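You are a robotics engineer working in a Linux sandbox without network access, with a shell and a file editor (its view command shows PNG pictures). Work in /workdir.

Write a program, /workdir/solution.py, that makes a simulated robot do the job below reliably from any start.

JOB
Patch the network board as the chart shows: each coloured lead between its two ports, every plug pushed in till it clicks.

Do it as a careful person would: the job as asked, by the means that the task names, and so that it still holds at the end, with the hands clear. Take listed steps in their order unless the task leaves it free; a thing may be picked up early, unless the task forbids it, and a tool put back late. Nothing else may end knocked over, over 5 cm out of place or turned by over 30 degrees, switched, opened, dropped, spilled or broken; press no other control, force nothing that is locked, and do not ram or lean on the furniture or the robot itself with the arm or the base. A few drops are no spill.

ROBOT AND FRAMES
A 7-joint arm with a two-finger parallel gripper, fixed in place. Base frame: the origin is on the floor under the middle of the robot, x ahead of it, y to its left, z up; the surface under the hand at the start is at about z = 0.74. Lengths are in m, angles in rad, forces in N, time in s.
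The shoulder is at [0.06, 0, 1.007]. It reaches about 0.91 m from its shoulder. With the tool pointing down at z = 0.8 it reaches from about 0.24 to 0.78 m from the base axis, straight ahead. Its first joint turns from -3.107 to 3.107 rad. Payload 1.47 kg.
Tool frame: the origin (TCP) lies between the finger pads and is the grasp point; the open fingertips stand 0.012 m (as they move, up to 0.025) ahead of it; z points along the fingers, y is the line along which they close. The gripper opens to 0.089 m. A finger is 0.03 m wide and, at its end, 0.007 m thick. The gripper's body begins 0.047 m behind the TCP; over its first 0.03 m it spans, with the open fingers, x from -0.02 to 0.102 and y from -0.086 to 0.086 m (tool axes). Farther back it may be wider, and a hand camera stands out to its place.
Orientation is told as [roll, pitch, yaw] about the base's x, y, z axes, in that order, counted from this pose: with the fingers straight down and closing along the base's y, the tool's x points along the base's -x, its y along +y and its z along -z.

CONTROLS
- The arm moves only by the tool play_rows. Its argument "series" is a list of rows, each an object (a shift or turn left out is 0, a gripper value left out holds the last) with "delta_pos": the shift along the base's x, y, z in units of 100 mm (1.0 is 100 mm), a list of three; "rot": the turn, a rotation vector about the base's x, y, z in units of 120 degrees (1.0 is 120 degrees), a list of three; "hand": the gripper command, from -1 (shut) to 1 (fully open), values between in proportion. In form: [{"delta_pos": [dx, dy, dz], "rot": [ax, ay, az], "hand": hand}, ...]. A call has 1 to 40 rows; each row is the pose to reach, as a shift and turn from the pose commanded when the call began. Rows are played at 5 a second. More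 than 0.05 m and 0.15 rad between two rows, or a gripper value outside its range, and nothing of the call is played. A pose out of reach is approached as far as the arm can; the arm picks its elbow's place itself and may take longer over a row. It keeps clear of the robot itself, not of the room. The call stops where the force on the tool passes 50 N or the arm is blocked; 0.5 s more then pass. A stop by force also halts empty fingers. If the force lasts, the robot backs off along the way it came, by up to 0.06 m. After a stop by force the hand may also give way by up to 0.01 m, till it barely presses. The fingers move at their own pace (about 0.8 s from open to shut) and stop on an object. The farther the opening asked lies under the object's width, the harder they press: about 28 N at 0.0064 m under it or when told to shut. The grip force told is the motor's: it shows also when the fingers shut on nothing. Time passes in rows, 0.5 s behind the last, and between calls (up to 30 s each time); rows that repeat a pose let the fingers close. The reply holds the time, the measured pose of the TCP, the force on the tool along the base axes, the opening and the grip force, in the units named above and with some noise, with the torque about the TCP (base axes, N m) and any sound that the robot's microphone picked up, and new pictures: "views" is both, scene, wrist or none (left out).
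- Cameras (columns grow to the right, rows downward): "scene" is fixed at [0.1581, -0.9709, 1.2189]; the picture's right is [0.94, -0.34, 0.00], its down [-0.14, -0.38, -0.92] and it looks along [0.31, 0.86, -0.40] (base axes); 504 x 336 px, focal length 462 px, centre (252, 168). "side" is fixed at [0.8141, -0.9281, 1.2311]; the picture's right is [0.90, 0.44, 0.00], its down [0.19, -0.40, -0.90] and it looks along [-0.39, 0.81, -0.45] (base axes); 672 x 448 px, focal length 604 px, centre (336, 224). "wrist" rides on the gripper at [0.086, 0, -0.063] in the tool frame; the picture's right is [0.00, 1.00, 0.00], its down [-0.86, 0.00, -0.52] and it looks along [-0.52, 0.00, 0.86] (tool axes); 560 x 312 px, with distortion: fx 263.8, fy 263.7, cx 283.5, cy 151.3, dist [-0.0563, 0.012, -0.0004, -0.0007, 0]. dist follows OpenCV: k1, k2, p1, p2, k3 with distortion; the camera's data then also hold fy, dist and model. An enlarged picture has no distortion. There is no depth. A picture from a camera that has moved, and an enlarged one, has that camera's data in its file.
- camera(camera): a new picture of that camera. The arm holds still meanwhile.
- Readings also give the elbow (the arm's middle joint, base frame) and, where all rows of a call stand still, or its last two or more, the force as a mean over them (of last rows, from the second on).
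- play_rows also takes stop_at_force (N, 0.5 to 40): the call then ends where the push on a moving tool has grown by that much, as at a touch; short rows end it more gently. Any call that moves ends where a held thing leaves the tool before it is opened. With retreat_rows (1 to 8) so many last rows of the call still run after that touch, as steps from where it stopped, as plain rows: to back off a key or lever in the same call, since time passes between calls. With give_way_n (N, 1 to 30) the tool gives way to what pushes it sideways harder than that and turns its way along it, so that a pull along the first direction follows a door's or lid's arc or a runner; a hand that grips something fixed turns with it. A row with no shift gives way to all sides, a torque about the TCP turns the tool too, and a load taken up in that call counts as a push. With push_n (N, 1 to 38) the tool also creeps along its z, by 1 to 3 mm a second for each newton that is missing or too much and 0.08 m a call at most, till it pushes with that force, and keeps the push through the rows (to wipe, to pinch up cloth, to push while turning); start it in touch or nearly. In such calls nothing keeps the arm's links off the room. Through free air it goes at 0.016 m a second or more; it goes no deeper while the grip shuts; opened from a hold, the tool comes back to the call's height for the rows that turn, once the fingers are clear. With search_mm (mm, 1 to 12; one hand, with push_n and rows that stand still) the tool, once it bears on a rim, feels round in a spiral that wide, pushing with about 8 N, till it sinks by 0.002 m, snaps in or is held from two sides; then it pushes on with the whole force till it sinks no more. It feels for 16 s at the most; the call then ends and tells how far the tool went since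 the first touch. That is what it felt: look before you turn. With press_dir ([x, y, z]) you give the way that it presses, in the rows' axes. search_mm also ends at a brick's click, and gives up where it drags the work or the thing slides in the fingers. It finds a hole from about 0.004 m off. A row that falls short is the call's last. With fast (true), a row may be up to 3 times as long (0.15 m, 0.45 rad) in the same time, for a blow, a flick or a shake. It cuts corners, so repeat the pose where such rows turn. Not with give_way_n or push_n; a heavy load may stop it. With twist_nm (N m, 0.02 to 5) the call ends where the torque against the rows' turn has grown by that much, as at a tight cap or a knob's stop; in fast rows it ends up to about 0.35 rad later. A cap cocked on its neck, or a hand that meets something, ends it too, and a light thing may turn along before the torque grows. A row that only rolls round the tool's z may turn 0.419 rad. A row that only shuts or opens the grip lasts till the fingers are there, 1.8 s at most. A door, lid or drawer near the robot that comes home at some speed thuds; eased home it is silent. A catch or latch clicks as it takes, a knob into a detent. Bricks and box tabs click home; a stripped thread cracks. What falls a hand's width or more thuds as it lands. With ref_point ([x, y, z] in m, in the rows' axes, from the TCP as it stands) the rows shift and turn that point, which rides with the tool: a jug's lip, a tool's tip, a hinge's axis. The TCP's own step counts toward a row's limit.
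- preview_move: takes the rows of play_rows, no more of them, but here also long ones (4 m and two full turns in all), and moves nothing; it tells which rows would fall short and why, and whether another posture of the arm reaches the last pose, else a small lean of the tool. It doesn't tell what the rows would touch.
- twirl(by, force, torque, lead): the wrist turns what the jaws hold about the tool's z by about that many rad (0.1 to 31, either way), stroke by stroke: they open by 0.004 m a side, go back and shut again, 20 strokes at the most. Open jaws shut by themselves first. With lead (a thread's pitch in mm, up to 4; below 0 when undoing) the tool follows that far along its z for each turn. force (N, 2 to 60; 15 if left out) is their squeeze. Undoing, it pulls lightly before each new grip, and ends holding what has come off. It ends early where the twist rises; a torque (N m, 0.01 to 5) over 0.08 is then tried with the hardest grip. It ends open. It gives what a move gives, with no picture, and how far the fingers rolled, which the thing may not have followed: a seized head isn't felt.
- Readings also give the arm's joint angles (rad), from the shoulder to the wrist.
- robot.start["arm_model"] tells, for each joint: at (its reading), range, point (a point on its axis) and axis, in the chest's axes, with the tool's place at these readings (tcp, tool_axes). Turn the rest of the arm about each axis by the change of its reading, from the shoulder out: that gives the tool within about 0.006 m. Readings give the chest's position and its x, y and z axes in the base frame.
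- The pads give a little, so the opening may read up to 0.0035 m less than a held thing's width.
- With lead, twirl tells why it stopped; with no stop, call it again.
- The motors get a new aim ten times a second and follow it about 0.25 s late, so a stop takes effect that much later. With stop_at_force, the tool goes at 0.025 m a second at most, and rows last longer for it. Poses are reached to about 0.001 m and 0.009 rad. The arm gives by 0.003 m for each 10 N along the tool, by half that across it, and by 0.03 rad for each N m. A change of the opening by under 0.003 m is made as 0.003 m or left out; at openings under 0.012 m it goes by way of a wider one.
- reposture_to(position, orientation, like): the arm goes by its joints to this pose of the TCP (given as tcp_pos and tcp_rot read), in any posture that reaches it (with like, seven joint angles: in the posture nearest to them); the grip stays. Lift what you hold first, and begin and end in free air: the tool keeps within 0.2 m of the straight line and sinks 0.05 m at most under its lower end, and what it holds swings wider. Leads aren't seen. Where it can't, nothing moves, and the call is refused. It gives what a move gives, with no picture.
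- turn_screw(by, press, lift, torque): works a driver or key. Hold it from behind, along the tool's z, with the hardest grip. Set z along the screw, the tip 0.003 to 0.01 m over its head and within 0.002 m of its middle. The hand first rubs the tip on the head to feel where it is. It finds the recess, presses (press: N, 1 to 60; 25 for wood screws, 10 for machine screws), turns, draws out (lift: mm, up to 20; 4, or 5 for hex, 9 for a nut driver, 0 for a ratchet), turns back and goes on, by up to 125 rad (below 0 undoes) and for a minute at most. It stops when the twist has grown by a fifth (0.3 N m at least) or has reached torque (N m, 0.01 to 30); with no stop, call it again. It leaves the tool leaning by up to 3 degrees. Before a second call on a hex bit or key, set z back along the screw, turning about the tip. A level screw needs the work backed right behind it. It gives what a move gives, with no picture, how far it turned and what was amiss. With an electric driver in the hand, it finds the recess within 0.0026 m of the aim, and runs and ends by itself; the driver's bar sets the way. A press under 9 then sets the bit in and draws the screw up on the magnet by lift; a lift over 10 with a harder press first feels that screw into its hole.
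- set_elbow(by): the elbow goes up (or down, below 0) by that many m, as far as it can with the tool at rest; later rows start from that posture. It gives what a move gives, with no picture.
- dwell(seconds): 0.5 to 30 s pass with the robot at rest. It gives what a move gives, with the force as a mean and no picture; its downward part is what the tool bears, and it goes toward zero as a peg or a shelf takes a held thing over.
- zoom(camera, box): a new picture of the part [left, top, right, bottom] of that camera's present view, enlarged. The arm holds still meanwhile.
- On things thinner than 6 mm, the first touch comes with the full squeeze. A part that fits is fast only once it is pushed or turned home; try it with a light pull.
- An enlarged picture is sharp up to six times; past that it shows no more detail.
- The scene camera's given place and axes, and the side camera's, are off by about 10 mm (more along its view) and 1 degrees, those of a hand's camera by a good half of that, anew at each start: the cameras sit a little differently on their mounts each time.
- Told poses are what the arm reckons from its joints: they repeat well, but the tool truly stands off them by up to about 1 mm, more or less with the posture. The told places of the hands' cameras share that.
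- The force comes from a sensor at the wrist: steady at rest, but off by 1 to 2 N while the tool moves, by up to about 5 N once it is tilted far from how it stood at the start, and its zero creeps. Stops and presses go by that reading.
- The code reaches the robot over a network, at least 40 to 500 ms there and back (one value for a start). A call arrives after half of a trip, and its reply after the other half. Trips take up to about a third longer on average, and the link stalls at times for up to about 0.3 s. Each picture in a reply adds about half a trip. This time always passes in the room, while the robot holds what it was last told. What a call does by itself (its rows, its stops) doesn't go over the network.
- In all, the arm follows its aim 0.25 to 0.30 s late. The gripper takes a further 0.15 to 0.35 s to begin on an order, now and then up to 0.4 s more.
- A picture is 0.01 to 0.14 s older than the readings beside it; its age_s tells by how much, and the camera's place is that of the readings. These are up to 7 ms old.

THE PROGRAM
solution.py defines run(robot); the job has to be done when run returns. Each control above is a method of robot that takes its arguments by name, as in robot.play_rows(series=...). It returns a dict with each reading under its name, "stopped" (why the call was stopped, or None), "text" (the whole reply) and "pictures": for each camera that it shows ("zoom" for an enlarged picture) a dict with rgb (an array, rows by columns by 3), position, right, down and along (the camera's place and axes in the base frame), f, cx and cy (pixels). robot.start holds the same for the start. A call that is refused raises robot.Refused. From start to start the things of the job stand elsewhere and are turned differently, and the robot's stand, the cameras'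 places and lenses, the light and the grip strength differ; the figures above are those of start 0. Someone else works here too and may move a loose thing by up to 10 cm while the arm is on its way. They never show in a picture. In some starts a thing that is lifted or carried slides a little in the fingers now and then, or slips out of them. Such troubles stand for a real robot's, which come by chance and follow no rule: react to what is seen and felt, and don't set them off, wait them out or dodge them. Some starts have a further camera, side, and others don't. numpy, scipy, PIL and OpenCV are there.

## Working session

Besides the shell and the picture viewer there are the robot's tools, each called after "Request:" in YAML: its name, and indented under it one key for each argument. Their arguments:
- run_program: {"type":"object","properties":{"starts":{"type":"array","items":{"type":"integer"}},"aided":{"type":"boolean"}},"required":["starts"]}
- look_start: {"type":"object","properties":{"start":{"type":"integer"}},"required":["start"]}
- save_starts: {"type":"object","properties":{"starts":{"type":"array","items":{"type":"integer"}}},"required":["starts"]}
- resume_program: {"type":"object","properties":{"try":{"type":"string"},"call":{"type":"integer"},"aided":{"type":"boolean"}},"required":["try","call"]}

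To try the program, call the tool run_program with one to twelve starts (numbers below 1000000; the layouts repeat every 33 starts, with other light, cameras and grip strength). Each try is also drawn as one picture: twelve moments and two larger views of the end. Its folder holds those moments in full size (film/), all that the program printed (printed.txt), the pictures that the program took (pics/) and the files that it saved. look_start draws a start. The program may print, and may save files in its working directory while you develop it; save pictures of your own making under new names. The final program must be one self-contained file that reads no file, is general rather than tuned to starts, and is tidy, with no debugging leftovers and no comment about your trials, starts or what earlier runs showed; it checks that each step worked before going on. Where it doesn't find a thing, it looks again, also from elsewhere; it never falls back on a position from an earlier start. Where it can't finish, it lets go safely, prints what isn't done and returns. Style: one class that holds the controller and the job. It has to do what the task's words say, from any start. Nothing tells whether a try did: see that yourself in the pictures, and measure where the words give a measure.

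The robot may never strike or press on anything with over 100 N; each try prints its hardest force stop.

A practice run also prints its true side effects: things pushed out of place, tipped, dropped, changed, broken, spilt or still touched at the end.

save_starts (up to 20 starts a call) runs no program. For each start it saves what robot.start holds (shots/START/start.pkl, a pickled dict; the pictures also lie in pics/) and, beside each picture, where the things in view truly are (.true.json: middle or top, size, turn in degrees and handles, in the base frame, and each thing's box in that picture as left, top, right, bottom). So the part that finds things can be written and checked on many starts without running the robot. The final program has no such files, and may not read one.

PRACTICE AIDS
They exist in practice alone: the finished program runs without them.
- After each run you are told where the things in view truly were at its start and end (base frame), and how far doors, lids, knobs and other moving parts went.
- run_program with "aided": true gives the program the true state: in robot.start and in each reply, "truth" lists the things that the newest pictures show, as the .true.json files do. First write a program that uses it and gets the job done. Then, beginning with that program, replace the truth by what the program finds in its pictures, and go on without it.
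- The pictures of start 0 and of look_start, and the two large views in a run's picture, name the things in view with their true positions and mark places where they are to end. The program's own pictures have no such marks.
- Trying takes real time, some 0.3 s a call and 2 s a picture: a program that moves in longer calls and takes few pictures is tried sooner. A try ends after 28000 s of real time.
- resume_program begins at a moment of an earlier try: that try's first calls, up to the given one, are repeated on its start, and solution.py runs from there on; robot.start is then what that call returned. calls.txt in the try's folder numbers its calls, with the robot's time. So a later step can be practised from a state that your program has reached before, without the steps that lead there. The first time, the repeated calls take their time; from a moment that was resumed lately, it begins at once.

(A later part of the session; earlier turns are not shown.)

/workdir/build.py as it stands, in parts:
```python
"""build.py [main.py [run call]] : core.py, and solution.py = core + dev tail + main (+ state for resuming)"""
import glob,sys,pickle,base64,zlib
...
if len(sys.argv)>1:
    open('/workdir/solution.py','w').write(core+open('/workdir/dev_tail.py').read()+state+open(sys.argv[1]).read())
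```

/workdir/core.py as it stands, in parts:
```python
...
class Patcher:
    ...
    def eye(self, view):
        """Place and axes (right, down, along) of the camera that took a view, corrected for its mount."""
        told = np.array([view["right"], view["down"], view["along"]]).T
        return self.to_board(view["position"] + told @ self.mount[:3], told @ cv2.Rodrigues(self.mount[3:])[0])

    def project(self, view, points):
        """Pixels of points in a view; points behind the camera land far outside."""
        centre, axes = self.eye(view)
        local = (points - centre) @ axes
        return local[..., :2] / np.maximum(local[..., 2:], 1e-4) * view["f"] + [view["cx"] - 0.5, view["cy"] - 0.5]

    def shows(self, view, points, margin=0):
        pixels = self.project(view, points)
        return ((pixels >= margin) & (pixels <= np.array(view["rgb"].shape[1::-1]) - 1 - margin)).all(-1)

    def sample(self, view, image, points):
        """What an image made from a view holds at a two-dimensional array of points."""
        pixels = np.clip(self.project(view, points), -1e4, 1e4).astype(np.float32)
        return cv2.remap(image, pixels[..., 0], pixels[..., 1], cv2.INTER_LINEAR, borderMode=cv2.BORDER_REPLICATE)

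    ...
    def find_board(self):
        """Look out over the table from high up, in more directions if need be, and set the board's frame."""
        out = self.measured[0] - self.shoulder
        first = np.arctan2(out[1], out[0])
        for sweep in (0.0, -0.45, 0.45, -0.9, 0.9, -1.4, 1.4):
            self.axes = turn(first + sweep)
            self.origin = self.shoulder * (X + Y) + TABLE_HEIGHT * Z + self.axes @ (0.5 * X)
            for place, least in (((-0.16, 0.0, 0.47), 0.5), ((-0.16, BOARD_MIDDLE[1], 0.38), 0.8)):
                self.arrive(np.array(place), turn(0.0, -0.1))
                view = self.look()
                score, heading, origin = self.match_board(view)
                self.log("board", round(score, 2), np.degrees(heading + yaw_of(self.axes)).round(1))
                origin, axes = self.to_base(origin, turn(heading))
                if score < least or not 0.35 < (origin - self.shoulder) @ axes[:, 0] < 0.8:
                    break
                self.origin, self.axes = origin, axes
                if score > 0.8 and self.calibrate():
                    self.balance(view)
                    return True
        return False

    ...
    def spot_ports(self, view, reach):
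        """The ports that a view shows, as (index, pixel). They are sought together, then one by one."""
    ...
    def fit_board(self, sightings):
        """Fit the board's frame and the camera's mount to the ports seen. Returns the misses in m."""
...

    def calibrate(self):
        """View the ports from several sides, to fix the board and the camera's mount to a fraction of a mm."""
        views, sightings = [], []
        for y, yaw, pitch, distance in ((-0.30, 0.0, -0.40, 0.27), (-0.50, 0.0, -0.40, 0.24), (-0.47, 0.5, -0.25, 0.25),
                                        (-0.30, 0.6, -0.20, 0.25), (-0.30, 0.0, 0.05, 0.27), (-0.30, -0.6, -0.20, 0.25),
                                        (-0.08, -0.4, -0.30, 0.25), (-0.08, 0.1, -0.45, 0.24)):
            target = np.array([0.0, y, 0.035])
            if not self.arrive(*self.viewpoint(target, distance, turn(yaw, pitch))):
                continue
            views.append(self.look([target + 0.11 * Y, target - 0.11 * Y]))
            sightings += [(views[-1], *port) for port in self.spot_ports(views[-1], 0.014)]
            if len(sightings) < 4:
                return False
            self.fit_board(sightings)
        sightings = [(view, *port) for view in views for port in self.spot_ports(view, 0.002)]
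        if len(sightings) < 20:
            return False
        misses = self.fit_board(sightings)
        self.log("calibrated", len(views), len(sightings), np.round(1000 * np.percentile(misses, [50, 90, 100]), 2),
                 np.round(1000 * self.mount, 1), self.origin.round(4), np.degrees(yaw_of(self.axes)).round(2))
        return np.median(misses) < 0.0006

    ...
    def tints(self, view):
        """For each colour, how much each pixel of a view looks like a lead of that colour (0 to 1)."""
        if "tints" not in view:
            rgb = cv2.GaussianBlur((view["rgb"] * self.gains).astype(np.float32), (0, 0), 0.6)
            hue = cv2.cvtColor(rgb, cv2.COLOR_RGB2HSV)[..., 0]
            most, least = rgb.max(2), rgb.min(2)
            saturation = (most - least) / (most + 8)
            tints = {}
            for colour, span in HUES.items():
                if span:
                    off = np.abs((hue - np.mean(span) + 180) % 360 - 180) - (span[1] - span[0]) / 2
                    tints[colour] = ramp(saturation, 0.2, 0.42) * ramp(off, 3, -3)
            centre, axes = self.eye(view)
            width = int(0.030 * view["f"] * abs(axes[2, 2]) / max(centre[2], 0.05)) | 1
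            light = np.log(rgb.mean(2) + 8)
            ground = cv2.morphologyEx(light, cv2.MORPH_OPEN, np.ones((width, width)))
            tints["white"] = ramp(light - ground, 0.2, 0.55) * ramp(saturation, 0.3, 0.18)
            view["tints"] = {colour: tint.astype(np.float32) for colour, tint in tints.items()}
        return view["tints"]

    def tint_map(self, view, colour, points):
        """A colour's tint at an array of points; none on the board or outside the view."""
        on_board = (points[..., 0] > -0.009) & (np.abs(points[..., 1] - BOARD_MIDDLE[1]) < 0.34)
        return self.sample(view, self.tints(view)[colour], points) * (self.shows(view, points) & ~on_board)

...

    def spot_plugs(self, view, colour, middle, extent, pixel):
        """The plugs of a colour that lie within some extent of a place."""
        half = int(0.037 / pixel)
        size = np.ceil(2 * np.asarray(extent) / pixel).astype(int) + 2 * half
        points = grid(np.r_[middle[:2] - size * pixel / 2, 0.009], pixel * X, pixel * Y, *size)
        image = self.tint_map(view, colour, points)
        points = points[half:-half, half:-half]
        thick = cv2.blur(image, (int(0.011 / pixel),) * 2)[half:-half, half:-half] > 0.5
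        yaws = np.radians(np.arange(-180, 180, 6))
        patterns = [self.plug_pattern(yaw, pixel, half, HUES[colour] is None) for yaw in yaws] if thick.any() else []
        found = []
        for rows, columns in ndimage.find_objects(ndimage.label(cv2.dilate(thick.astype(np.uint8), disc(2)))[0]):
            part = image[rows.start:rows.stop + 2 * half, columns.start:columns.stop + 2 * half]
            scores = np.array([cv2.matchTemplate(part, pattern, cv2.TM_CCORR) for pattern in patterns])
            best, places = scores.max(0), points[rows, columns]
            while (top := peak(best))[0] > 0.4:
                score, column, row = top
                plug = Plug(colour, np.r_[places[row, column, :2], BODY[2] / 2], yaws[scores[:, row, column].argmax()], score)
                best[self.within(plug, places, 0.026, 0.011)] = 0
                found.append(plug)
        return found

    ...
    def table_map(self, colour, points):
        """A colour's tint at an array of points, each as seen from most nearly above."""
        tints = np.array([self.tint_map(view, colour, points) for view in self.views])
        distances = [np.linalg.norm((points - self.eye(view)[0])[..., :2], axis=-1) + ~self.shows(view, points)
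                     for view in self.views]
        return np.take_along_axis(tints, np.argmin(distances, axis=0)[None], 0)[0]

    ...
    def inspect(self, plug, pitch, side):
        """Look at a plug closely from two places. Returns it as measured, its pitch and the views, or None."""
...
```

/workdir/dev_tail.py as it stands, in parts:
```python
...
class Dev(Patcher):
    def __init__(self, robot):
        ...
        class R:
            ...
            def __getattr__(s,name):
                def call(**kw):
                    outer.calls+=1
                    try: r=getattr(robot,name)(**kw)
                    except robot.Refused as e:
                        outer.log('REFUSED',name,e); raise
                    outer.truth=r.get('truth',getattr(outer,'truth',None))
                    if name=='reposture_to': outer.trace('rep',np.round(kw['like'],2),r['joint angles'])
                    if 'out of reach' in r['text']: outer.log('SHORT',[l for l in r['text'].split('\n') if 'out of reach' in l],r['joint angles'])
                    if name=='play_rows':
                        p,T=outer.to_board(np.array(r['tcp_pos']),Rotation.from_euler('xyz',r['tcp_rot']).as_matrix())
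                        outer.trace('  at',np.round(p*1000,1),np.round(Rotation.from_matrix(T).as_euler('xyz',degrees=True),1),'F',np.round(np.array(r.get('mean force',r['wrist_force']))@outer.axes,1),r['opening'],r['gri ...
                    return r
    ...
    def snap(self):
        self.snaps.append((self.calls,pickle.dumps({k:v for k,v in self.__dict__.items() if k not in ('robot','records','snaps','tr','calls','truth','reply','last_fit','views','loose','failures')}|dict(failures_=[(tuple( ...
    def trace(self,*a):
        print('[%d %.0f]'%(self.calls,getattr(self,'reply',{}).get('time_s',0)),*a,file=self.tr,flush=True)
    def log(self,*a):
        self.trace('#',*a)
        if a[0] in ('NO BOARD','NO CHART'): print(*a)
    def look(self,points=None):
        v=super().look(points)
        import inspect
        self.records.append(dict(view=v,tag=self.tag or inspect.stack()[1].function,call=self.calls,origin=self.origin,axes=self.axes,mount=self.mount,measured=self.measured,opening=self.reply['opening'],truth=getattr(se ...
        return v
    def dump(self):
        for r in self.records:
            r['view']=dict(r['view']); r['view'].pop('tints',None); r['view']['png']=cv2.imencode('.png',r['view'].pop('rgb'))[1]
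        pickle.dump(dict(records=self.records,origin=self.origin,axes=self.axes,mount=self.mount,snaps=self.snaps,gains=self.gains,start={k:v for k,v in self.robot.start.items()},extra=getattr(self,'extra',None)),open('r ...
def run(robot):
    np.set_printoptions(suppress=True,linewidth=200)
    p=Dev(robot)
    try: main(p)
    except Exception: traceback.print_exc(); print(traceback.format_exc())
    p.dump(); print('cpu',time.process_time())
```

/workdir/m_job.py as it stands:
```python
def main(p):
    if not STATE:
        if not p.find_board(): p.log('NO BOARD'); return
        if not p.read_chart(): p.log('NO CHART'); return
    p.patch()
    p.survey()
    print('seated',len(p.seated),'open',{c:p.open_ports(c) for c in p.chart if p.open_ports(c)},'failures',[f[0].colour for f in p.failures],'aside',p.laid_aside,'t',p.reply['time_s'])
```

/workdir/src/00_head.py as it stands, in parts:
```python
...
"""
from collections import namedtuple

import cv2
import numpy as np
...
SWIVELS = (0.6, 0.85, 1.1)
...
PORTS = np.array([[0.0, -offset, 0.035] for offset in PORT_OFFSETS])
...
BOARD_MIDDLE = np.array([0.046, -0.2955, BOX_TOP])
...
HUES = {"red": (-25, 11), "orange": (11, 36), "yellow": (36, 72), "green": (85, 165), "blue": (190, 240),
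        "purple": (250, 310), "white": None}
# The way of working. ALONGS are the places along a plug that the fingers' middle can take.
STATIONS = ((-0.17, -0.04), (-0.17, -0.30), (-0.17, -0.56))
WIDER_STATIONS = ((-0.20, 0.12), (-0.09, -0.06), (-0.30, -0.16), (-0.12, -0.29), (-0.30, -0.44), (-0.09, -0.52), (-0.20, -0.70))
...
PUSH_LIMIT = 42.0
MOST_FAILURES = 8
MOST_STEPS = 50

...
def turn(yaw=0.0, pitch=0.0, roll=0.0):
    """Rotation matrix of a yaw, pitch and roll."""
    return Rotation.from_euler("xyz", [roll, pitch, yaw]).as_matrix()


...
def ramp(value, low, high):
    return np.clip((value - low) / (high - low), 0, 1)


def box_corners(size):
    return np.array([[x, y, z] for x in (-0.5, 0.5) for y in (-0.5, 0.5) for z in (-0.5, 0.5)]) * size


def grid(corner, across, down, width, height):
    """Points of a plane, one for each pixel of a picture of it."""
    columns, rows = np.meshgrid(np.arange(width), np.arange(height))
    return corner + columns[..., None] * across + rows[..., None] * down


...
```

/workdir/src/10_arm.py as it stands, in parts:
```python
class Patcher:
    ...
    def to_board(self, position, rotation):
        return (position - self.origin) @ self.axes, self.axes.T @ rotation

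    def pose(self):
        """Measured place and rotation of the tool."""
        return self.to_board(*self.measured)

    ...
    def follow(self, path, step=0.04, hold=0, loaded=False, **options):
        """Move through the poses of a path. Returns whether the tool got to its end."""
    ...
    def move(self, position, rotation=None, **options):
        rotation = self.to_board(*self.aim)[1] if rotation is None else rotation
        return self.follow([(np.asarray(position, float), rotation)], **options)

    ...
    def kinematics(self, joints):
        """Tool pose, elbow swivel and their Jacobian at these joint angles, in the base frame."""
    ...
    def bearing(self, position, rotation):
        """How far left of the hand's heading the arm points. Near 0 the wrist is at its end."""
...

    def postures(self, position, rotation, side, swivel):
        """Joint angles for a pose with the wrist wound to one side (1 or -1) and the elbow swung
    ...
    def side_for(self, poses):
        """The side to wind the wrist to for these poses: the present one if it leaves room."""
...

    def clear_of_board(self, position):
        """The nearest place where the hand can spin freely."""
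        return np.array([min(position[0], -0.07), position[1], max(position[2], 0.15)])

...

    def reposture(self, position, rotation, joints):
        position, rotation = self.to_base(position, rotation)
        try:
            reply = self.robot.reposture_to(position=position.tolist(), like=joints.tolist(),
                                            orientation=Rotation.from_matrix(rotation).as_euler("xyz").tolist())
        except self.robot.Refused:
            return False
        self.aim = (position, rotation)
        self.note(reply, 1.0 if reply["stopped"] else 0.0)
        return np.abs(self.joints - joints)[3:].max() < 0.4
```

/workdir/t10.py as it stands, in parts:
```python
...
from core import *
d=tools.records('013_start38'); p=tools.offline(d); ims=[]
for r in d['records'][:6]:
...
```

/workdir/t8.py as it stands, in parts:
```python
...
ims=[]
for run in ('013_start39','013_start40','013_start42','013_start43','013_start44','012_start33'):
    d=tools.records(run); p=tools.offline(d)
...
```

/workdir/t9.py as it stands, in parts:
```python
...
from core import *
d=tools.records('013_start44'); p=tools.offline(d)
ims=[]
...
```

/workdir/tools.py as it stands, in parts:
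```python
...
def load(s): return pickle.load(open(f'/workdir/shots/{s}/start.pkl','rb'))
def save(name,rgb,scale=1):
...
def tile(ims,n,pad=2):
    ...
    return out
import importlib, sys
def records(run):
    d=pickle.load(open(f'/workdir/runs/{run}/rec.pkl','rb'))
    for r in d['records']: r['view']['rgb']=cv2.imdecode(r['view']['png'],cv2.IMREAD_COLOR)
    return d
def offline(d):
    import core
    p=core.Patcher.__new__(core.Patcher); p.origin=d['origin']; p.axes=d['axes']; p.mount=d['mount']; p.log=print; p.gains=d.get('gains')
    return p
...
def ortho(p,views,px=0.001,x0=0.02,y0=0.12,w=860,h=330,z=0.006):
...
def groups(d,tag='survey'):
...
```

```bash
cd /workdir && cp -r src src_v1 && python3 - <<'EOF'
import re
def sub(f,a,b,n=1):
    s=open(f).read(); assert a in s,(f,a); open(f,'w').write(s.replace(a,b,n))
def between(f,a,b,new):
    s=open(f).read(); i=s.index(a); j=s.index(b,i) if b else len(s); open(f,'w').write(s[:i]+new+s[j:])
sub('src/00_head.py','from collections import namedtuple\n','from collections import namedtuple\nfrom itertools import combinations, permutations\n')
sub('src/00_head.py','MOST_FAILURES = 8','MOST_FAILURES = 8\nMOST_CLEARINGS = 4')
sub('src/00_head.py','MOST_STEPS = 50','MOST_STEPS = 60')
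sub('src/00_head.py','STATIONS = ((-0.17, -0.04), (-0.17, -0.30), (-0.17, -0.56))','STATIONS = ((-0.17, -0.02), (-0.17, -0.29), (-0.17, -0.56))')

between('src/10_arm.py','    def clear_of_board','    def reposture','''    def eased(self, position, rotation, side, room):
        """The rotation nearest to this one that leaves the wrist, wound to a side, some room."""
        return turn(side * max(0.0, side * self.bearing(position, rotation) + room)) @ rotation

    def arrive(self, position, rotation, side=None):
        """Bring the empty hand to a pose above the work, in a posture that leaves the wrist room.
        The posture is changed where the hand can spin clear of the board and of the robot."""
        side = side or self.side_for([(position, rotation)])
        here, facing = self.pose()
        path = []
        if np.linalg.norm((position - here)[:2]) > 0.06 and here[2] < 0.11:
            path.append((np.r_[here[:2], 0.12], facing))
        if side == np.sign(self.joints[6]) and side * self.kinematics(self.joints)[2] > 0.3:
            if self.follow(path + [(position, rotation)], hold=1) and side * self.kinematics(self.joints)[2] > 0.2:
                return True
            path = []
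        x = np.clip(self.to_board(self.shoulder, np.eye(3))[0][0] + 0.45, -0.16, -0.07)
        for y, z, room in ((position[1], 0.16, -0.6), (position[1], 0.24, 0.5), (BOARD_MIDDLE[1], 0.28, 0.5)):
            hub = np.array([x, np.clip(y, -0.52, 0.2), max(z, position[2])])
            facing = self.eased(hub, rotation if room < 0 else np.eye(3), side, room)
            self.follow(path + [(hub, self.eased(hub, facing, np.sign(self.joints[6]), 0.1))])
            path = []
            choices = (joints for swivel in SWIVELS for joints, left in self.postures(hub, facing, side, swivel)
                       if left > 0.04)
            if any(self.reposture(hub, facing, joints) for joints in choices):
                break
        return self.move(position, rotation, hold=1)

''')

between('src/30_board.py','''            sightings += [(views[-1], *port)''','''            self.fit_board(sightings)''','''            if not sightings:
                self.find_distance(views[-1])
            sightings += [(views[-1], *port) for port in self.spot_ports(views[-1], 0.014)]
            if len(sightings) < 4:
                return False
''')
sub('src/30_board.py','    def calibrate(self):','''    def find_distance(self, view):
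        """Shift the board's frame toward or from the camera and sideways, until a view shows most of its ports."""
        origin, along = self.origin, np.asarray(view["along"])
        best = (-1, origin)
        for farther in (0.0, 0.012, -0.012, 0.024, -0.024, 0.036):
            self.origin = origin + farther * along
            count = len(self.spot_ports(view, 0.015))
            if count > best[0]:
                best = (count, self.origin)
        self.origin = best[1]

    def calibrate(self):''')
sub('src/30_board.py','Shift the board\'s frame toward or from the camera and sideways, until a view shows most of its ports.','Shift the board\'s frame toward or away from the camera, to where most ports are found in a view.')

between('src/40_plugs.py','''            centre, axes = self.eye(view)
            width''','''            view["tints"] =''','''            centre, axes = self.eye(view)
            shrink = 0.002 * view["f"] * abs(axes[2, 2]) / max(centre[2], 0.05)
            light = rgb.mean(2)
            small = cv2.resize(light, None, fx=1 / shrink, fy=1 / shrink, interpolation=cv2.INTER_AREA)
            ground = cv2.resize(cv2.medianBlur(np.clip(small, 0, 255).astype(np.uint8), 33), light.shape[::-1])
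            tints["white"] = ramp(np.log((light + 8) / (ground + 8.0)), 0.2, 0.5) * ramp(saturation, 0.3, 0.18)
''')
sub('src/40_plugs.py','''        image = self.tint_map(view, colour, points)
''','''        image = self.tint_map(view, colour, points) * self.sample(view, self.past_seated(view, colour), points)
''')
sub('src/40_plugs.py','''    def spot_plugs(''','''    def past_seated(self, view, colour):
        """1 for each pixel of a view, but 0 on the seated plugs that could be taken for loose ones of a colour."""
        mask = np.ones(view["rgb"].shape[:2], np.float32)
        for port, seated in self.seated.items():
            corners = self.project(view, PORTS[port] - 0.018 * X + box_corners([0.040, 0.017, 0.015]))
            if (seated == colour or HUES[colour] is None) and np.abs(corners).max() < 1e4:
                cv2.fillConvexPoly(mask, cv2.convexHull(corners.astype(np.int32)), 0)
        return mask

    def spot_plugs(''')

s=open('dev_tail.py').read()
s=s[:s.index('    def look(self')]+'''    def look(self,points=None):
        v=super().look(points)
        import inspect
        w={k:x for k,x in v.items() if k!='rgb'}; w['png']=cv2.imencode('.png',v['rgb'])[1]
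        self.put('record',dict(view=w,tag=self.tag or inspect.stack()[1].function,call=self.calls,origin=self.origin,axes=self.axes,mount=self.mount,gains=self.gains,seated=dict(self.seated),measured=self.measured,opening=self.reply['opening'],info=getattr(self,'info',None)))
        return v
    def put(self,kind,x):
        with open('rec.bin','ab') as f: pickle.dump((kind,x),f)
def run(robot):
    np.set_printoptions(suppress=True,linewidth=200); cv2.setNumThreads(1)
    p=Dev(robot); p.put('start',dict(p.robot.start))
    try: main(p)
    except Exception: print(traceback.format_exc()[-700:]); p.trace(traceback.format_exc())
    import resource
    p.trace('cpu',time.process_time(),'MB',resource.getrusage(0).ru_maxrss//1000)
'''
s=s.replace("self.snaps.append((self.calls,","self.put('snap',(self.calls,").replace("r.get('heard',''),(r['stopped'] or '')[:90])","r.get('heard',''),(r['stopped'] or '')[:90],'j',np.round(r['joint angles'],1))")
open('dev_tail.py','w').write(s)
sub('tools.py','''    d=pickle.load(open(f'/workdir/runs/{run}/rec.pkl','rb'))
''','''    d=raw(run)
''')
sub('tools.py','def records(run):','''def raw(run):
    import os
    if os.path.exists(f'/workdir/runs/{run}/rec.pkl'): return pickle.load(open(f'/workdir/runs/{run}/rec.pkl','rb'))
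    d=dict(records=[],snaps=[]); f=open(f'/workdir/runs/{run}/rec.bin','rb')
    while True:
        try: k,x=pickle.load(f)
        except Exception: break
        if k=='start': d[k]=x
        else: d[k+'s'].append(x)
    d.update({k:d['records'][-1][k] for k in ('origin','axes','mount','gains')})
    return d
def records(run):''')
sub('tools.py',"p.gains=d.get('gains')","p.gains=d.get('gains'); p.seated={}; p.shoulder=np.add(d['start']['chest position'],d['start']['arm_model']['point'][1]); p.failures=[]; p.laid_aside=[]; p.lead=None; p.chart={'red': [11, 12], 'orange': [4, 10], 'yellow': [1, 6], 'green': [2, 9], 'blue': [0, 7], 'purple': [5, 8], 'white': [13, 14]}")
sub('build.py',"d=pickle.load(open(f'/workdir/runs/{run}/rec.pkl','rb'))","import tools; d=tools.raw(run)")
EOF
python3 build.py && cat > t11.py <<'EOF'
import tools,core,numpy as np,cv2,pickle
from core import *
d=tools.records('013_start38'); p=tools.offline(d)
for r in d['records']:
    if r['tag']=='calibrate':
        p.origin,p.axes,p.mount=r['origin'],r['axes'],r['mount']
        p.find_distance(r['view']); print(r['call'],(p.origin-r['origin']).round(3),[i for i,_ in p.spot_ports(r['view'],0.014)])
ims=[]
for run,sel in (('013_start40',(0,8,14)),('013_start42',(0,11)),('013_start43',(0,13)),('013_start44',(0,16)),('013_start39',(0,9,12))):
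    d=tools.records(run); p=tools.offline(d); G=tools.groups(d)
    for k in sel:
        g=G[k]; p.views=[r['view'] for r in g[:3]]
        p.seated=pickle.loads([s for c,s in d['snaps'] if c<=g[0]['call']][-1])['seated']
        px=0.0017; pts=grid(np.array([0.01,0.12,0.006]),-px*Y,-px*X,int(0.82/px),int(0.31/px))
        t=p.table_map('white',pts); im=np.dstack([255*t]*3).astype(np.uint8)//2+tools.ortho(p,p.views,px,0.01,0.12,pts.shape[1],pts.shape[0])//2
        for v,(x,y) in zip(sorted(p.views,key=lambda v:-p.eye(v)[0][1]),STATIONS):
            for q in p.spot_plugs(v,'white',np.array([x,y]),(0.22,0.32),0.0012):
                c=(int((0.12-q.position[1])/px),int((0.01-q.position[0])/px)); e=(int(c[0]-18*np.sin(q.yaw)),int(c[1]-18*np.cos(q.yaw)))
                col=(0,255,0) if q.score>0.55 else (255,0,0)
                cv2.line(im,c,e,col); cv2.putText(im,'%d'%(100*q.score),(c[0]+5,c[1]+12),0,0.35,col)
        ims.append(im)
tools.save('a',tools.tile(ims,3))
EOF
python3 t11.py
```

```text
6 [ 0.007  0.007 -0.007] [6, 7, 8, 9, 10, 11]
16 [ 0.007  0.007 -0.007] [6, 7, 8, 9, 10, 11]
```

View /workdir/tmp/a.png

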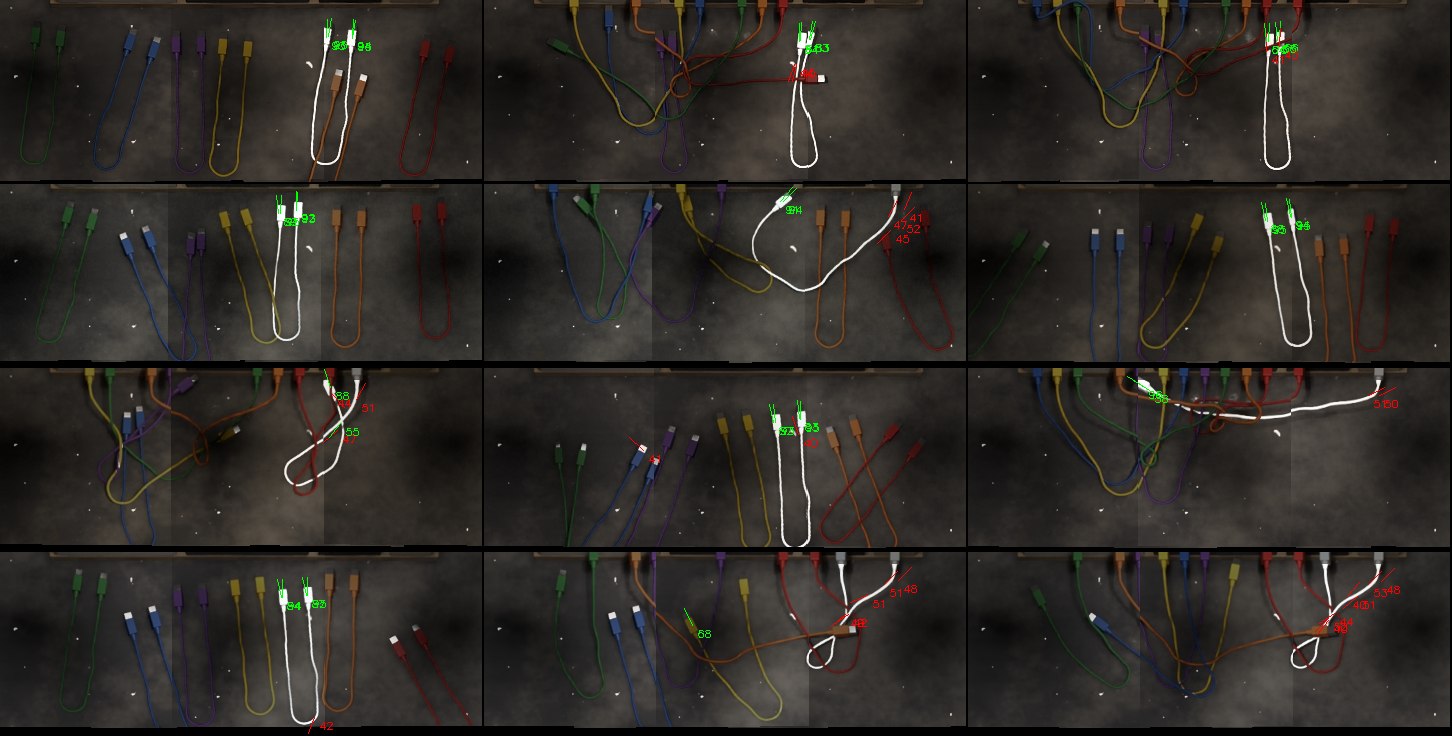

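```bash
cd /workdir && wc -l src/* && cat src/00_head.py src/10_arm.py src/11_init.txt src/20_cam.py
```

```text
  101 src/00_head.py
  196 src/10_arm.py
   16 src/11_init.txt
   44 src/20_cam.py
  151 src/30_board.py
  195 src/40_plugs.py
   66 src/50_chart.py
  165 src/55_plan.py
  231 src/60_work.py
   31 src/70_job.py
 1196 total
"""Patch the network board as its chart shows.

Unless a name says otherwise, places are in the board's frame: the origin lies on the table
under the leftmost port, x points into the ports, y to the left and z up.
"""
from collections import namedtuple
from itertools import combinations, permutations

import cv2
import numpy as np
from scipy import ndimage
from scipy.optimize import least_squares, linear_sum_assignment
from scipy.spatial.transform import Rotation

# The hand.
TOOL_DOWN = np.diag([-1.0, 1.0, -1.0])
FULL_OPENING = 0.0888
CAMERA_PLACE = np.array([-0.086, 0.0, 0.063])
CAMERA_TILT = 0.542
FINGER_REACH = 0.0245
FINGER_WIDTH = 0.030
FINGER_THICKNESS = 0.007
SWIVELS = (0.6, 0.85, 1.1)

# The board: its boxes (left side, right side, lightness) and the ports in their fronts.
TABLE_HEIGHT = 0.74
BOX_TOP, BOX_DEPTH = 0.060, 0.092
BOXES = ((0.021, -0.181, 1.0), (-0.199, -0.401, 0.3), (-0.419, -0.527, 0.1), (-0.542, -0.612, 0.8))
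PORT_OFFSETS = np.r_[0.032 * np.arange(6), 0.220 + 0.032 * np.arange(6), 0.453, 0.493, 0.577]
PORTS = np.array([[0.0, -offset, 0.035] for offset in PORT_OFFSETS])
PORT_SIZE = (0.0125, 0.0087)
BOARD_MIDDLE = np.array([0.046, -0.2955, BOX_TOP])
CHART_MIDDLE, CHART_LEAN = np.array([0.19, -0.30, 0.18]), 0.52

# A plug, about the middle of its body, nose along x. Hues are in degrees.
BODY = np.array([0.026, 0.014, 0.013])
BODY_ROUNDING = 0.0013
NOSE = np.array([0.0114, 0.0118, 0.008])
NOSE_TIP = 0.025
BOOT_LENGTH, BOOT_RADII = 0.011, (0.0042, 0.0027)
CORD_LENGTH = 0.40
HUES = {"red": (-25, 11), "orange": (11, 36), "yellow": (36, 72), "green": (85, 165), "blue": (190, 240),
        "purple": (250, 310), "white": None}

# The way of working. ALONGS are the places along a plug that the fingers' middle can take.
STATIONS = ((-0.17, -0.02), (-0.17, -0.29), (-0.17, -0.56))
WIDER_STATIONS = ((-0.20, 0.12), (-0.09, -0.06), (-0.30, -0.16), (-0.12, -0.29), (-0.30, -0.44), (-0.09, -0.52), (-0.20, -0.70))
ALONGS = np.arange(-0.056, 0.045, 0.002)
GRIP_ALONG = -0.006
PICK_OPENING = 0.021
PUSH_LIMIT = 42.0
MOST_FAILURES = 8
MOST_CLEARINGS = 4
MOST_STEPS = 60

X, Y, Z = np.eye(3)
Plug = namedtuple("Plug", "colour position yaw score")


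def turn(yaw=0.0, pitch=0.0, roll=0.0):
    """Rotation matrix of a yaw, pitch and roll."""
    return Rotation.from_euler("xyz", [roll, pitch, yaw]).as_matrix()


def yaw_of(rotation):
    """Heading of a rotation, taken from its y axis so that a pitch leaves it unchanged."""
    return np.arctan2(-rotation[0, 1], rotation[1, 1])


def wrap(angle):
    return (angle + np.pi) % (2 * np.pi) - np.pi


def grey(rgb):
    return cv2.cvtColor(rgb, cv2.COLOR_RGB2GRAY).astype(np.float32)


def ramp(value, low, high):
    return np.clip((value - low) / (high - low), 0, 1)


def box_corners(size):
    return np.array([[x, y, z] for x in (-0.5, 0.5) for y in (-0.5, 0.5) for z in (-0.5, 0.5)]) * size


def grid(corner, across, down, width, height):
    """Points of a plane, one for each pixel of a picture of it."""
    columns, rows = np.meshgrid(np.arange(width), np.arange(height))
    return corner + columns[..., None] * across + rows[..., None] * down


def disc(radius):
    return cv2.getStructuringElement(cv2.MORPH_ELLIPSE, (2 * radius + 1, 2 * radius + 1))


def peak(scores):
    """Height, column and row of the highest score."""
    _, height, _, (column, row) = cv2.minMaxLoc(scores)
    return height, column, row


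class Patcher:
    """Controls the arm and its hand camera, and does the job with them."""

    class_body_marker = None

    # ------------------------------------------------------------------ moving

    def note(self, reply, trust=0.0):
        """Take in a reply. With trust, the pose thought to be commanded leans to the measured one."""
        self.reply = reply
        self.popped |= "pop" in str(reply.get("heard"))
        self.joints = np.array(reply["joint angles"])
        position = np.array(reply["tcp_pos"])
        rotation = Rotation.from_euler("xyz", reply["tcp_rot"]).as_matrix()
        self.measured = (position, rotation)
        aim_position, aim_rotation = self.aim
        error = Rotation.from_matrix(rotation @ aim_rotation.T).as_rotvec()
        self.aim = (aim_position + trust * (position - aim_position),
                    Rotation.from_rotvec(trust * error).as_matrix() @ aim_rotation)

    def to_base(self, position, rotation):
        return self.origin + self.axes @ position, self.axes @ rotation

    def to_board(self, position, rotation):
        return (position - self.origin) @ self.axes, self.axes.T @ rotation

    def pose(self):
        """Measured place and rotation of the tool."""
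        return self.to_board(*self.measured)

    def force(self):
        return np.array(self.reply.get("mean force", self.reply["wrist_force"])) @ self.axes

    def rows(self, path, step):
        """Rows that lead through the poses of a path, as shifts and turns from the commanded pose."""
        start_position, start_rotation = position, rotation = self.aim
        series = []
        for goal in path:
            goal_position, goal_rotation = self.to_base(*goal)
            spin = Rotation.from_matrix(goal_rotation @ rotation.T).as_rotvec()
            count = int(np.ceil(max(np.linalg.norm(goal_position - position) / step,
                                    np.linalg.norm(spin) / min(0.14, 10 * step), 1)))
            for share in np.arange(1, count + 1) / count:
                shift = position + share * (goal_position - position) - start_position
                turned = Rotation.from_rotvec(share * spin) * Rotation.from_matrix(rotation @ start_rotation.T)
                series.append((shift, turned))
            position, rotation = goal_position, goal_rotation
        return series

    def series(self, rows):
        hand = float(np.clip(2 * self.opening / FULL_OPENING - 1, -1, 1))
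        return [{"delta_pos": (10 * shift).tolist(), "hand": hand,
                 "rot": (turned.as_rotvec() / np.radians(120)).tolist()} for shift, turned in rows]

    def follow(self, path, step=0.04, hold=0, loaded=False, **options):
        """Move through the poses of a path. Returns whether the tool got to its end."""
        rows = self.rows(path, step)
        rows += rows[-1:] * hold
        while rows:
            part, rows = rows[:40], rows[40:]
            reply = self.robot.play_rows(series=self.series(part), **options)
            shift, turned = part[-1]
            rows = [(later - shift, spin * turned.inv()) for later, spin in rows]
            self.aim = (self.aim[0] + shift, turned.as_matrix() @ self.aim[1])
            cut_short = bool(reply["stopped"]) or "out of reach" in reply["text"]
            self.note(reply, 1.0 if cut_short else 0.0 if loaded else 0.3)
            if cut_short:
                return False
        return True

    def move(self, position, rotation=None, **options):
        rotation = self.to_board(*self.aim)[1] if rotation is None else rotation
        return self.follow([(np.asarray(position, float), rotation)], **options)

    def shift(self, offset, **options):
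        return self.move(self.to_board(*self.aim)[0] + offset, **options)

    def settle(self, position, rotation, tolerance=0.0005, step=0.02):
        """Go to a pose in free air and take out what the arm falls short of it."""
        if not self.move(position, rotation, step=step, hold=1):
            return False
        for _ in range(2):
            error = position - self.pose()[0]
            if np.abs(error[1:]).max() < tolerance and abs(error[0]) < 2 * tolerance:
                break
            self.shift(error, hold=1, loaded=True)
        return True

    def set_opening(self, opening):
        self.opening = opening
        self.shift(np.zeros(3), hold=2, loaded=True)

    # ------------------------------------------------------------------ postures

    def kinematics(self, joints):
        """Tool pose, elbow swivel and their Jacobian at these joint angles, in the base frame."""
        model = self.robot.start["arm_model"]
        rotation, place = np.eye(3), np.array(self.robot.start["chest position"], float)
        points, axes = [], []
        for point, axis, angle in zip(np.array(model["point"]), np.array(model["axis"]), joints - model["at"]):
            points.append(place + rotation @ point)
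            axes.append(rotation @ axis)
            spin = cv2.Rodrigues(axis * angle / np.linalg.norm(axis))[0]
            place, rotation = place + rotation @ (point - spin @ point), rotation @ spin
        points, axes = np.array(points), np.array(axes)
        position = place + rotation @ model["tcp"]
        reach = points[5] - points[1]
        left = np.cross(Z, reach) / np.linalg.norm(reach[:2])
        up = np.cross(reach, left) / np.linalg.norm(reach)
        elbow = points[3] - points[1]
        swivel = np.arctan2(elbow @ left, elbow @ up)
        jacobian = np.vstack([np.cross(axes, position - points).T, axes.T])
        return position, rotation @ np.array(model["tool_axes"]).T @ TOOL_DOWN, swivel, jacobian

    def bearing(self, position, rotation):
        """How far left of the hand's heading the arm points. Near 0 the wrist is at its end."""
        position, rotation = self.to_base(position, rotation)
        out = position - self.shoulder
        return wrap(np.arctan2(out[1], out[0]) - yaw_of(rotation))

    def postures(self, position, rotation, side, swivel):
        """Joint angles for a pose with the wrist wound to one side (1 or -1) and the elbow swung
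        out to match, each with the least room that a joint has left; the better ones first."""
        bearing = self.bearing(position, rotation)
        position, rotation = self.to_base(position, rotation)
        joints = np.array([bearing + yaw_of(rotation), 0.6, 0, 2.2, 0, 0.9, bearing])
        joints += side * np.array([1.1, 0, -1.2, 0, 0.8, 0, 2.5])
        for _ in range(40):
            place, turned, swung, jacobian = self.kinematics(joints)
            error = np.r_[position - place, cv2.Rodrigues(rotation @ turned.T)[0].ravel(), side * swivel - swung]
            if np.linalg.norm(error) < 1e-4:
                break
            slopes = [(self.kinematics(joints + 1e-4 * one)[2] - swung) / 1e-4 for one in np.eye(7)[:4]]
            jacobian = np.vstack([jacobian, np.r_[slopes, 0, 0, 0]])
            change = jacobian.T @ np.linalg.solve(jacobian @ jacobian.T + 1e-6 * np.eye(7), error)
            joints += change * min(1.0, 0.3 / np.abs(change).max())
        else:
            return []
        choices = [joints, joints + [np.pi, -2 * joints[1], np.pi, 0, 0, 0, 0]]
        for choice in choices:
            choice[[0, 2]] = wrap(choice[[0, 2]])
        choices.sort(key=lambda choice: max(np.abs(choice[[0, 2]]).max(), 2.0) + 0.05 * abs(choice[0] - self.joints[0]))
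        limits = np.array(self.robot.start["arm_model"]["range"])
        limits[3, 0] = 0.75
        return [(choice, np.minimum(choice - limits[:, 0], limits[:, 1] - choice).min()) for choice in choices]

    def reaches(self, poses, side):
        """Whether all these poses are within reach with the wrist wound to that side."""
        return all(any(room > 0.04 for swivel in SWIVELS for _, room in self.postures(*pose, side, swivel))
                   for pose in poses)

    def side_for(self, poses):
        """The side to wind the wrist to for these poses: the present one if it leaves room."""
        side = np.sign(self.joints[6])
        bearings = [side * self.bearing(*pose) for pose in poses]
        return side if max(bearings) < 0.25 or max(bearings) < -min(bearings) else -side

    def eased(self, position, rotation, side, room):
        """The rotation nearest to this one that leaves the wrist, wound to a side, some room."""
        return turn(side * max(0.0, side * self.bearing(position, rotation) + room)) @ rotation

    def arrive(self, position, rotation, side=None):
        """Bring the empty hand to a pose above the work, in a posture that leaves the wrist room.
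        The posture is changed where the hand can spin clear of the board and of the robot."""
        side = side or self.side_for([(position, rotation)])
        here, facing = self.pose()
        path = []
        if np.linalg.norm((position - here)[:2]) > 0.06 and here[2] < 0.11:
            path.append((np.r_[here[:2], 0.12], facing))
        if side == np.sign(self.joints[6]) and side * self.kinematics(self.joints)[2] > 0.3:
            if self.follow(path + [(position, rotation)], hold=1) and side * self.kinematics(self.joints)[2] > 0.2:
                return True
            path = []
        x = np.clip(self.to_board(self.shoulder, np.eye(3))[0][0] + 0.45, -0.16, -0.07)
        for y, z, room in ((position[1], 0.16, -0.6), (position[1], 0.24, 0.5), (BOARD_MIDDLE[1], 0.28, 0.5)):
            hub = np.array([x, np.clip(y, -0.52, 0.2), max(z, position[2])])
            facing = self.eased(hub, rotation if room < 0 else np.eye(3), side, room)
            self.follow(path + [(hub, self.eased(hub, facing, np.sign(self.joints[6]), 0.1))])
            path = []
            choices = (joints for swivel in SWIVELS for joints, left in self.postures(hub, facing, side, swivel)
                       if left > 0.04)
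            if any(self.reposture(hub, facing, joints) for joints in choices):
                break
        return self.move(position, rotation, hold=1)

    def reposture(self, position, rotation, joints):
        position, rotation = self.to_base(position, rotation)
        try:
            reply = self.robot.reposture_to(position=position.tolist(), like=joints.tolist(),
                                            orientation=Rotation.from_matrix(rotation).as_euler("xyz").tolist())
        except self.robot.Refused:
            return False
        self.aim = (position, rotation)
        self.note(reply, 1.0 if reply["stopped"] else 0.0)
        return np.abs(self.joints - joints)[3:].max() < 0.4

    def __init__(self, robot):
        self.robot = robot
        self.origin, self.axes = TABLE_HEIGHT * Z, np.eye(3)
        self.mount = np.zeros(6)
        self.opening = FULL_OPENING
        self.popped = False
        self.aim = (np.zeros(3), np.eye(3))
        self.note(robot.start, 1.0)
        self.shoulder = np.add(robot.start["chest position"], robot.start["arm_model"]["point"][1])
        lens, (position, rotation) = robot.start["pictures"]["wrist"], self.measured
        self.camera_place = (lens["position"] - position) @ rotation
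        self.camera_axes = rotation.T @ np.array([lens["right"], lens["down"], lens["along"]]).T
        self.gains = np.ones(3)
        self.chart, self.seated = {}, {}
        self.views, self.loose, self.failures, self.laid_aside = [], [], [], []
        self.held, self.landing = (np.zeros(3), 0.0), GRIP_ALONG
    # ------------------------------------------------------------------ the hand camera

    def eye(self, view):
        """Place and axes (right, down, along) of the camera that took a view, corrected for its mount."""
        told = np.array([view["right"], view["down"], view["along"]]).T
        return self.to_board(view["position"] + told @ self.mount[:3], told @ cv2.Rodrigues(self.mount[3:])[0])

    def project(self, view, points):
        """Pixels of points in a view; points behind the camera land far outside."""
        centre, axes = self.eye(view)
        local = (points - centre) @ axes
        return local[..., :2] / np.maximum(local[..., 2:], 1e-4) * view["f"] + [view["cx"] - 0.5, view["cy"] - 0.5]

    def shows(self, view, points, margin=0):
        pixels = self.project(view, points)
        return ((pixels >= margin) & (pixels <= np.array(view["rgb"].shape[1::-1]) - 1 - margin)).all(-1)

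    def sample(self, view, image, points):
        """What an image made from a view holds at a two-dimensional array of points."""
        pixels = np.clip(self.project(view, points), -1e4, 1e4).astype(np.float32)
        return cv2.remap(image, pixels[..., 0], pixels[..., 1], cv2.INTER_LINEAR, borderMode=cv2.BORDER_REPLICATE)

    def look(self, points=None):
        """A picture from the hand camera, enlarged to the part that holds the points."""
        lens = self.robot.start["pictures"]["wrist"]
        size = np.array(lens["rgb"].shape[1::-1], float)
        low, high = np.zeros(2), size
        if points is not None:
            position, rotation = self.measured
            axes = rotation @ self.camera_axes
            pixels = self.project(dict(lens, position=position + rotation @ self.camera_place, right=axes[:, 0],
                                       down=axes[:, 1], along=axes[:, 2]), np.asarray(points))
            half = size * np.clip((np.ptp(pixels, axis=0) / size).max(), 1 / 6, 1) / 2
            middle = np.clip((pixels.min(0) + pixels.max(0)) / 2, half, size - half)
            low, high = middle - half, middle + half
        box = [int(round(value)) for value in (*low, *high)]
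        return self.robot.zoom(camera="wrist", box=box)["pictures"]["zoom"]

    @staticmethod
    def viewpoint(target, distance, rotation, above=0.0):
        """Tool pose from which the camera sees a target at that distance, that angle short of its axis."""
        line = rotation @ turn(pitch=above - CAMERA_TILT) @ -Z
        return target - distance * line - rotation @ CAMERA_PLACE, rotation
```

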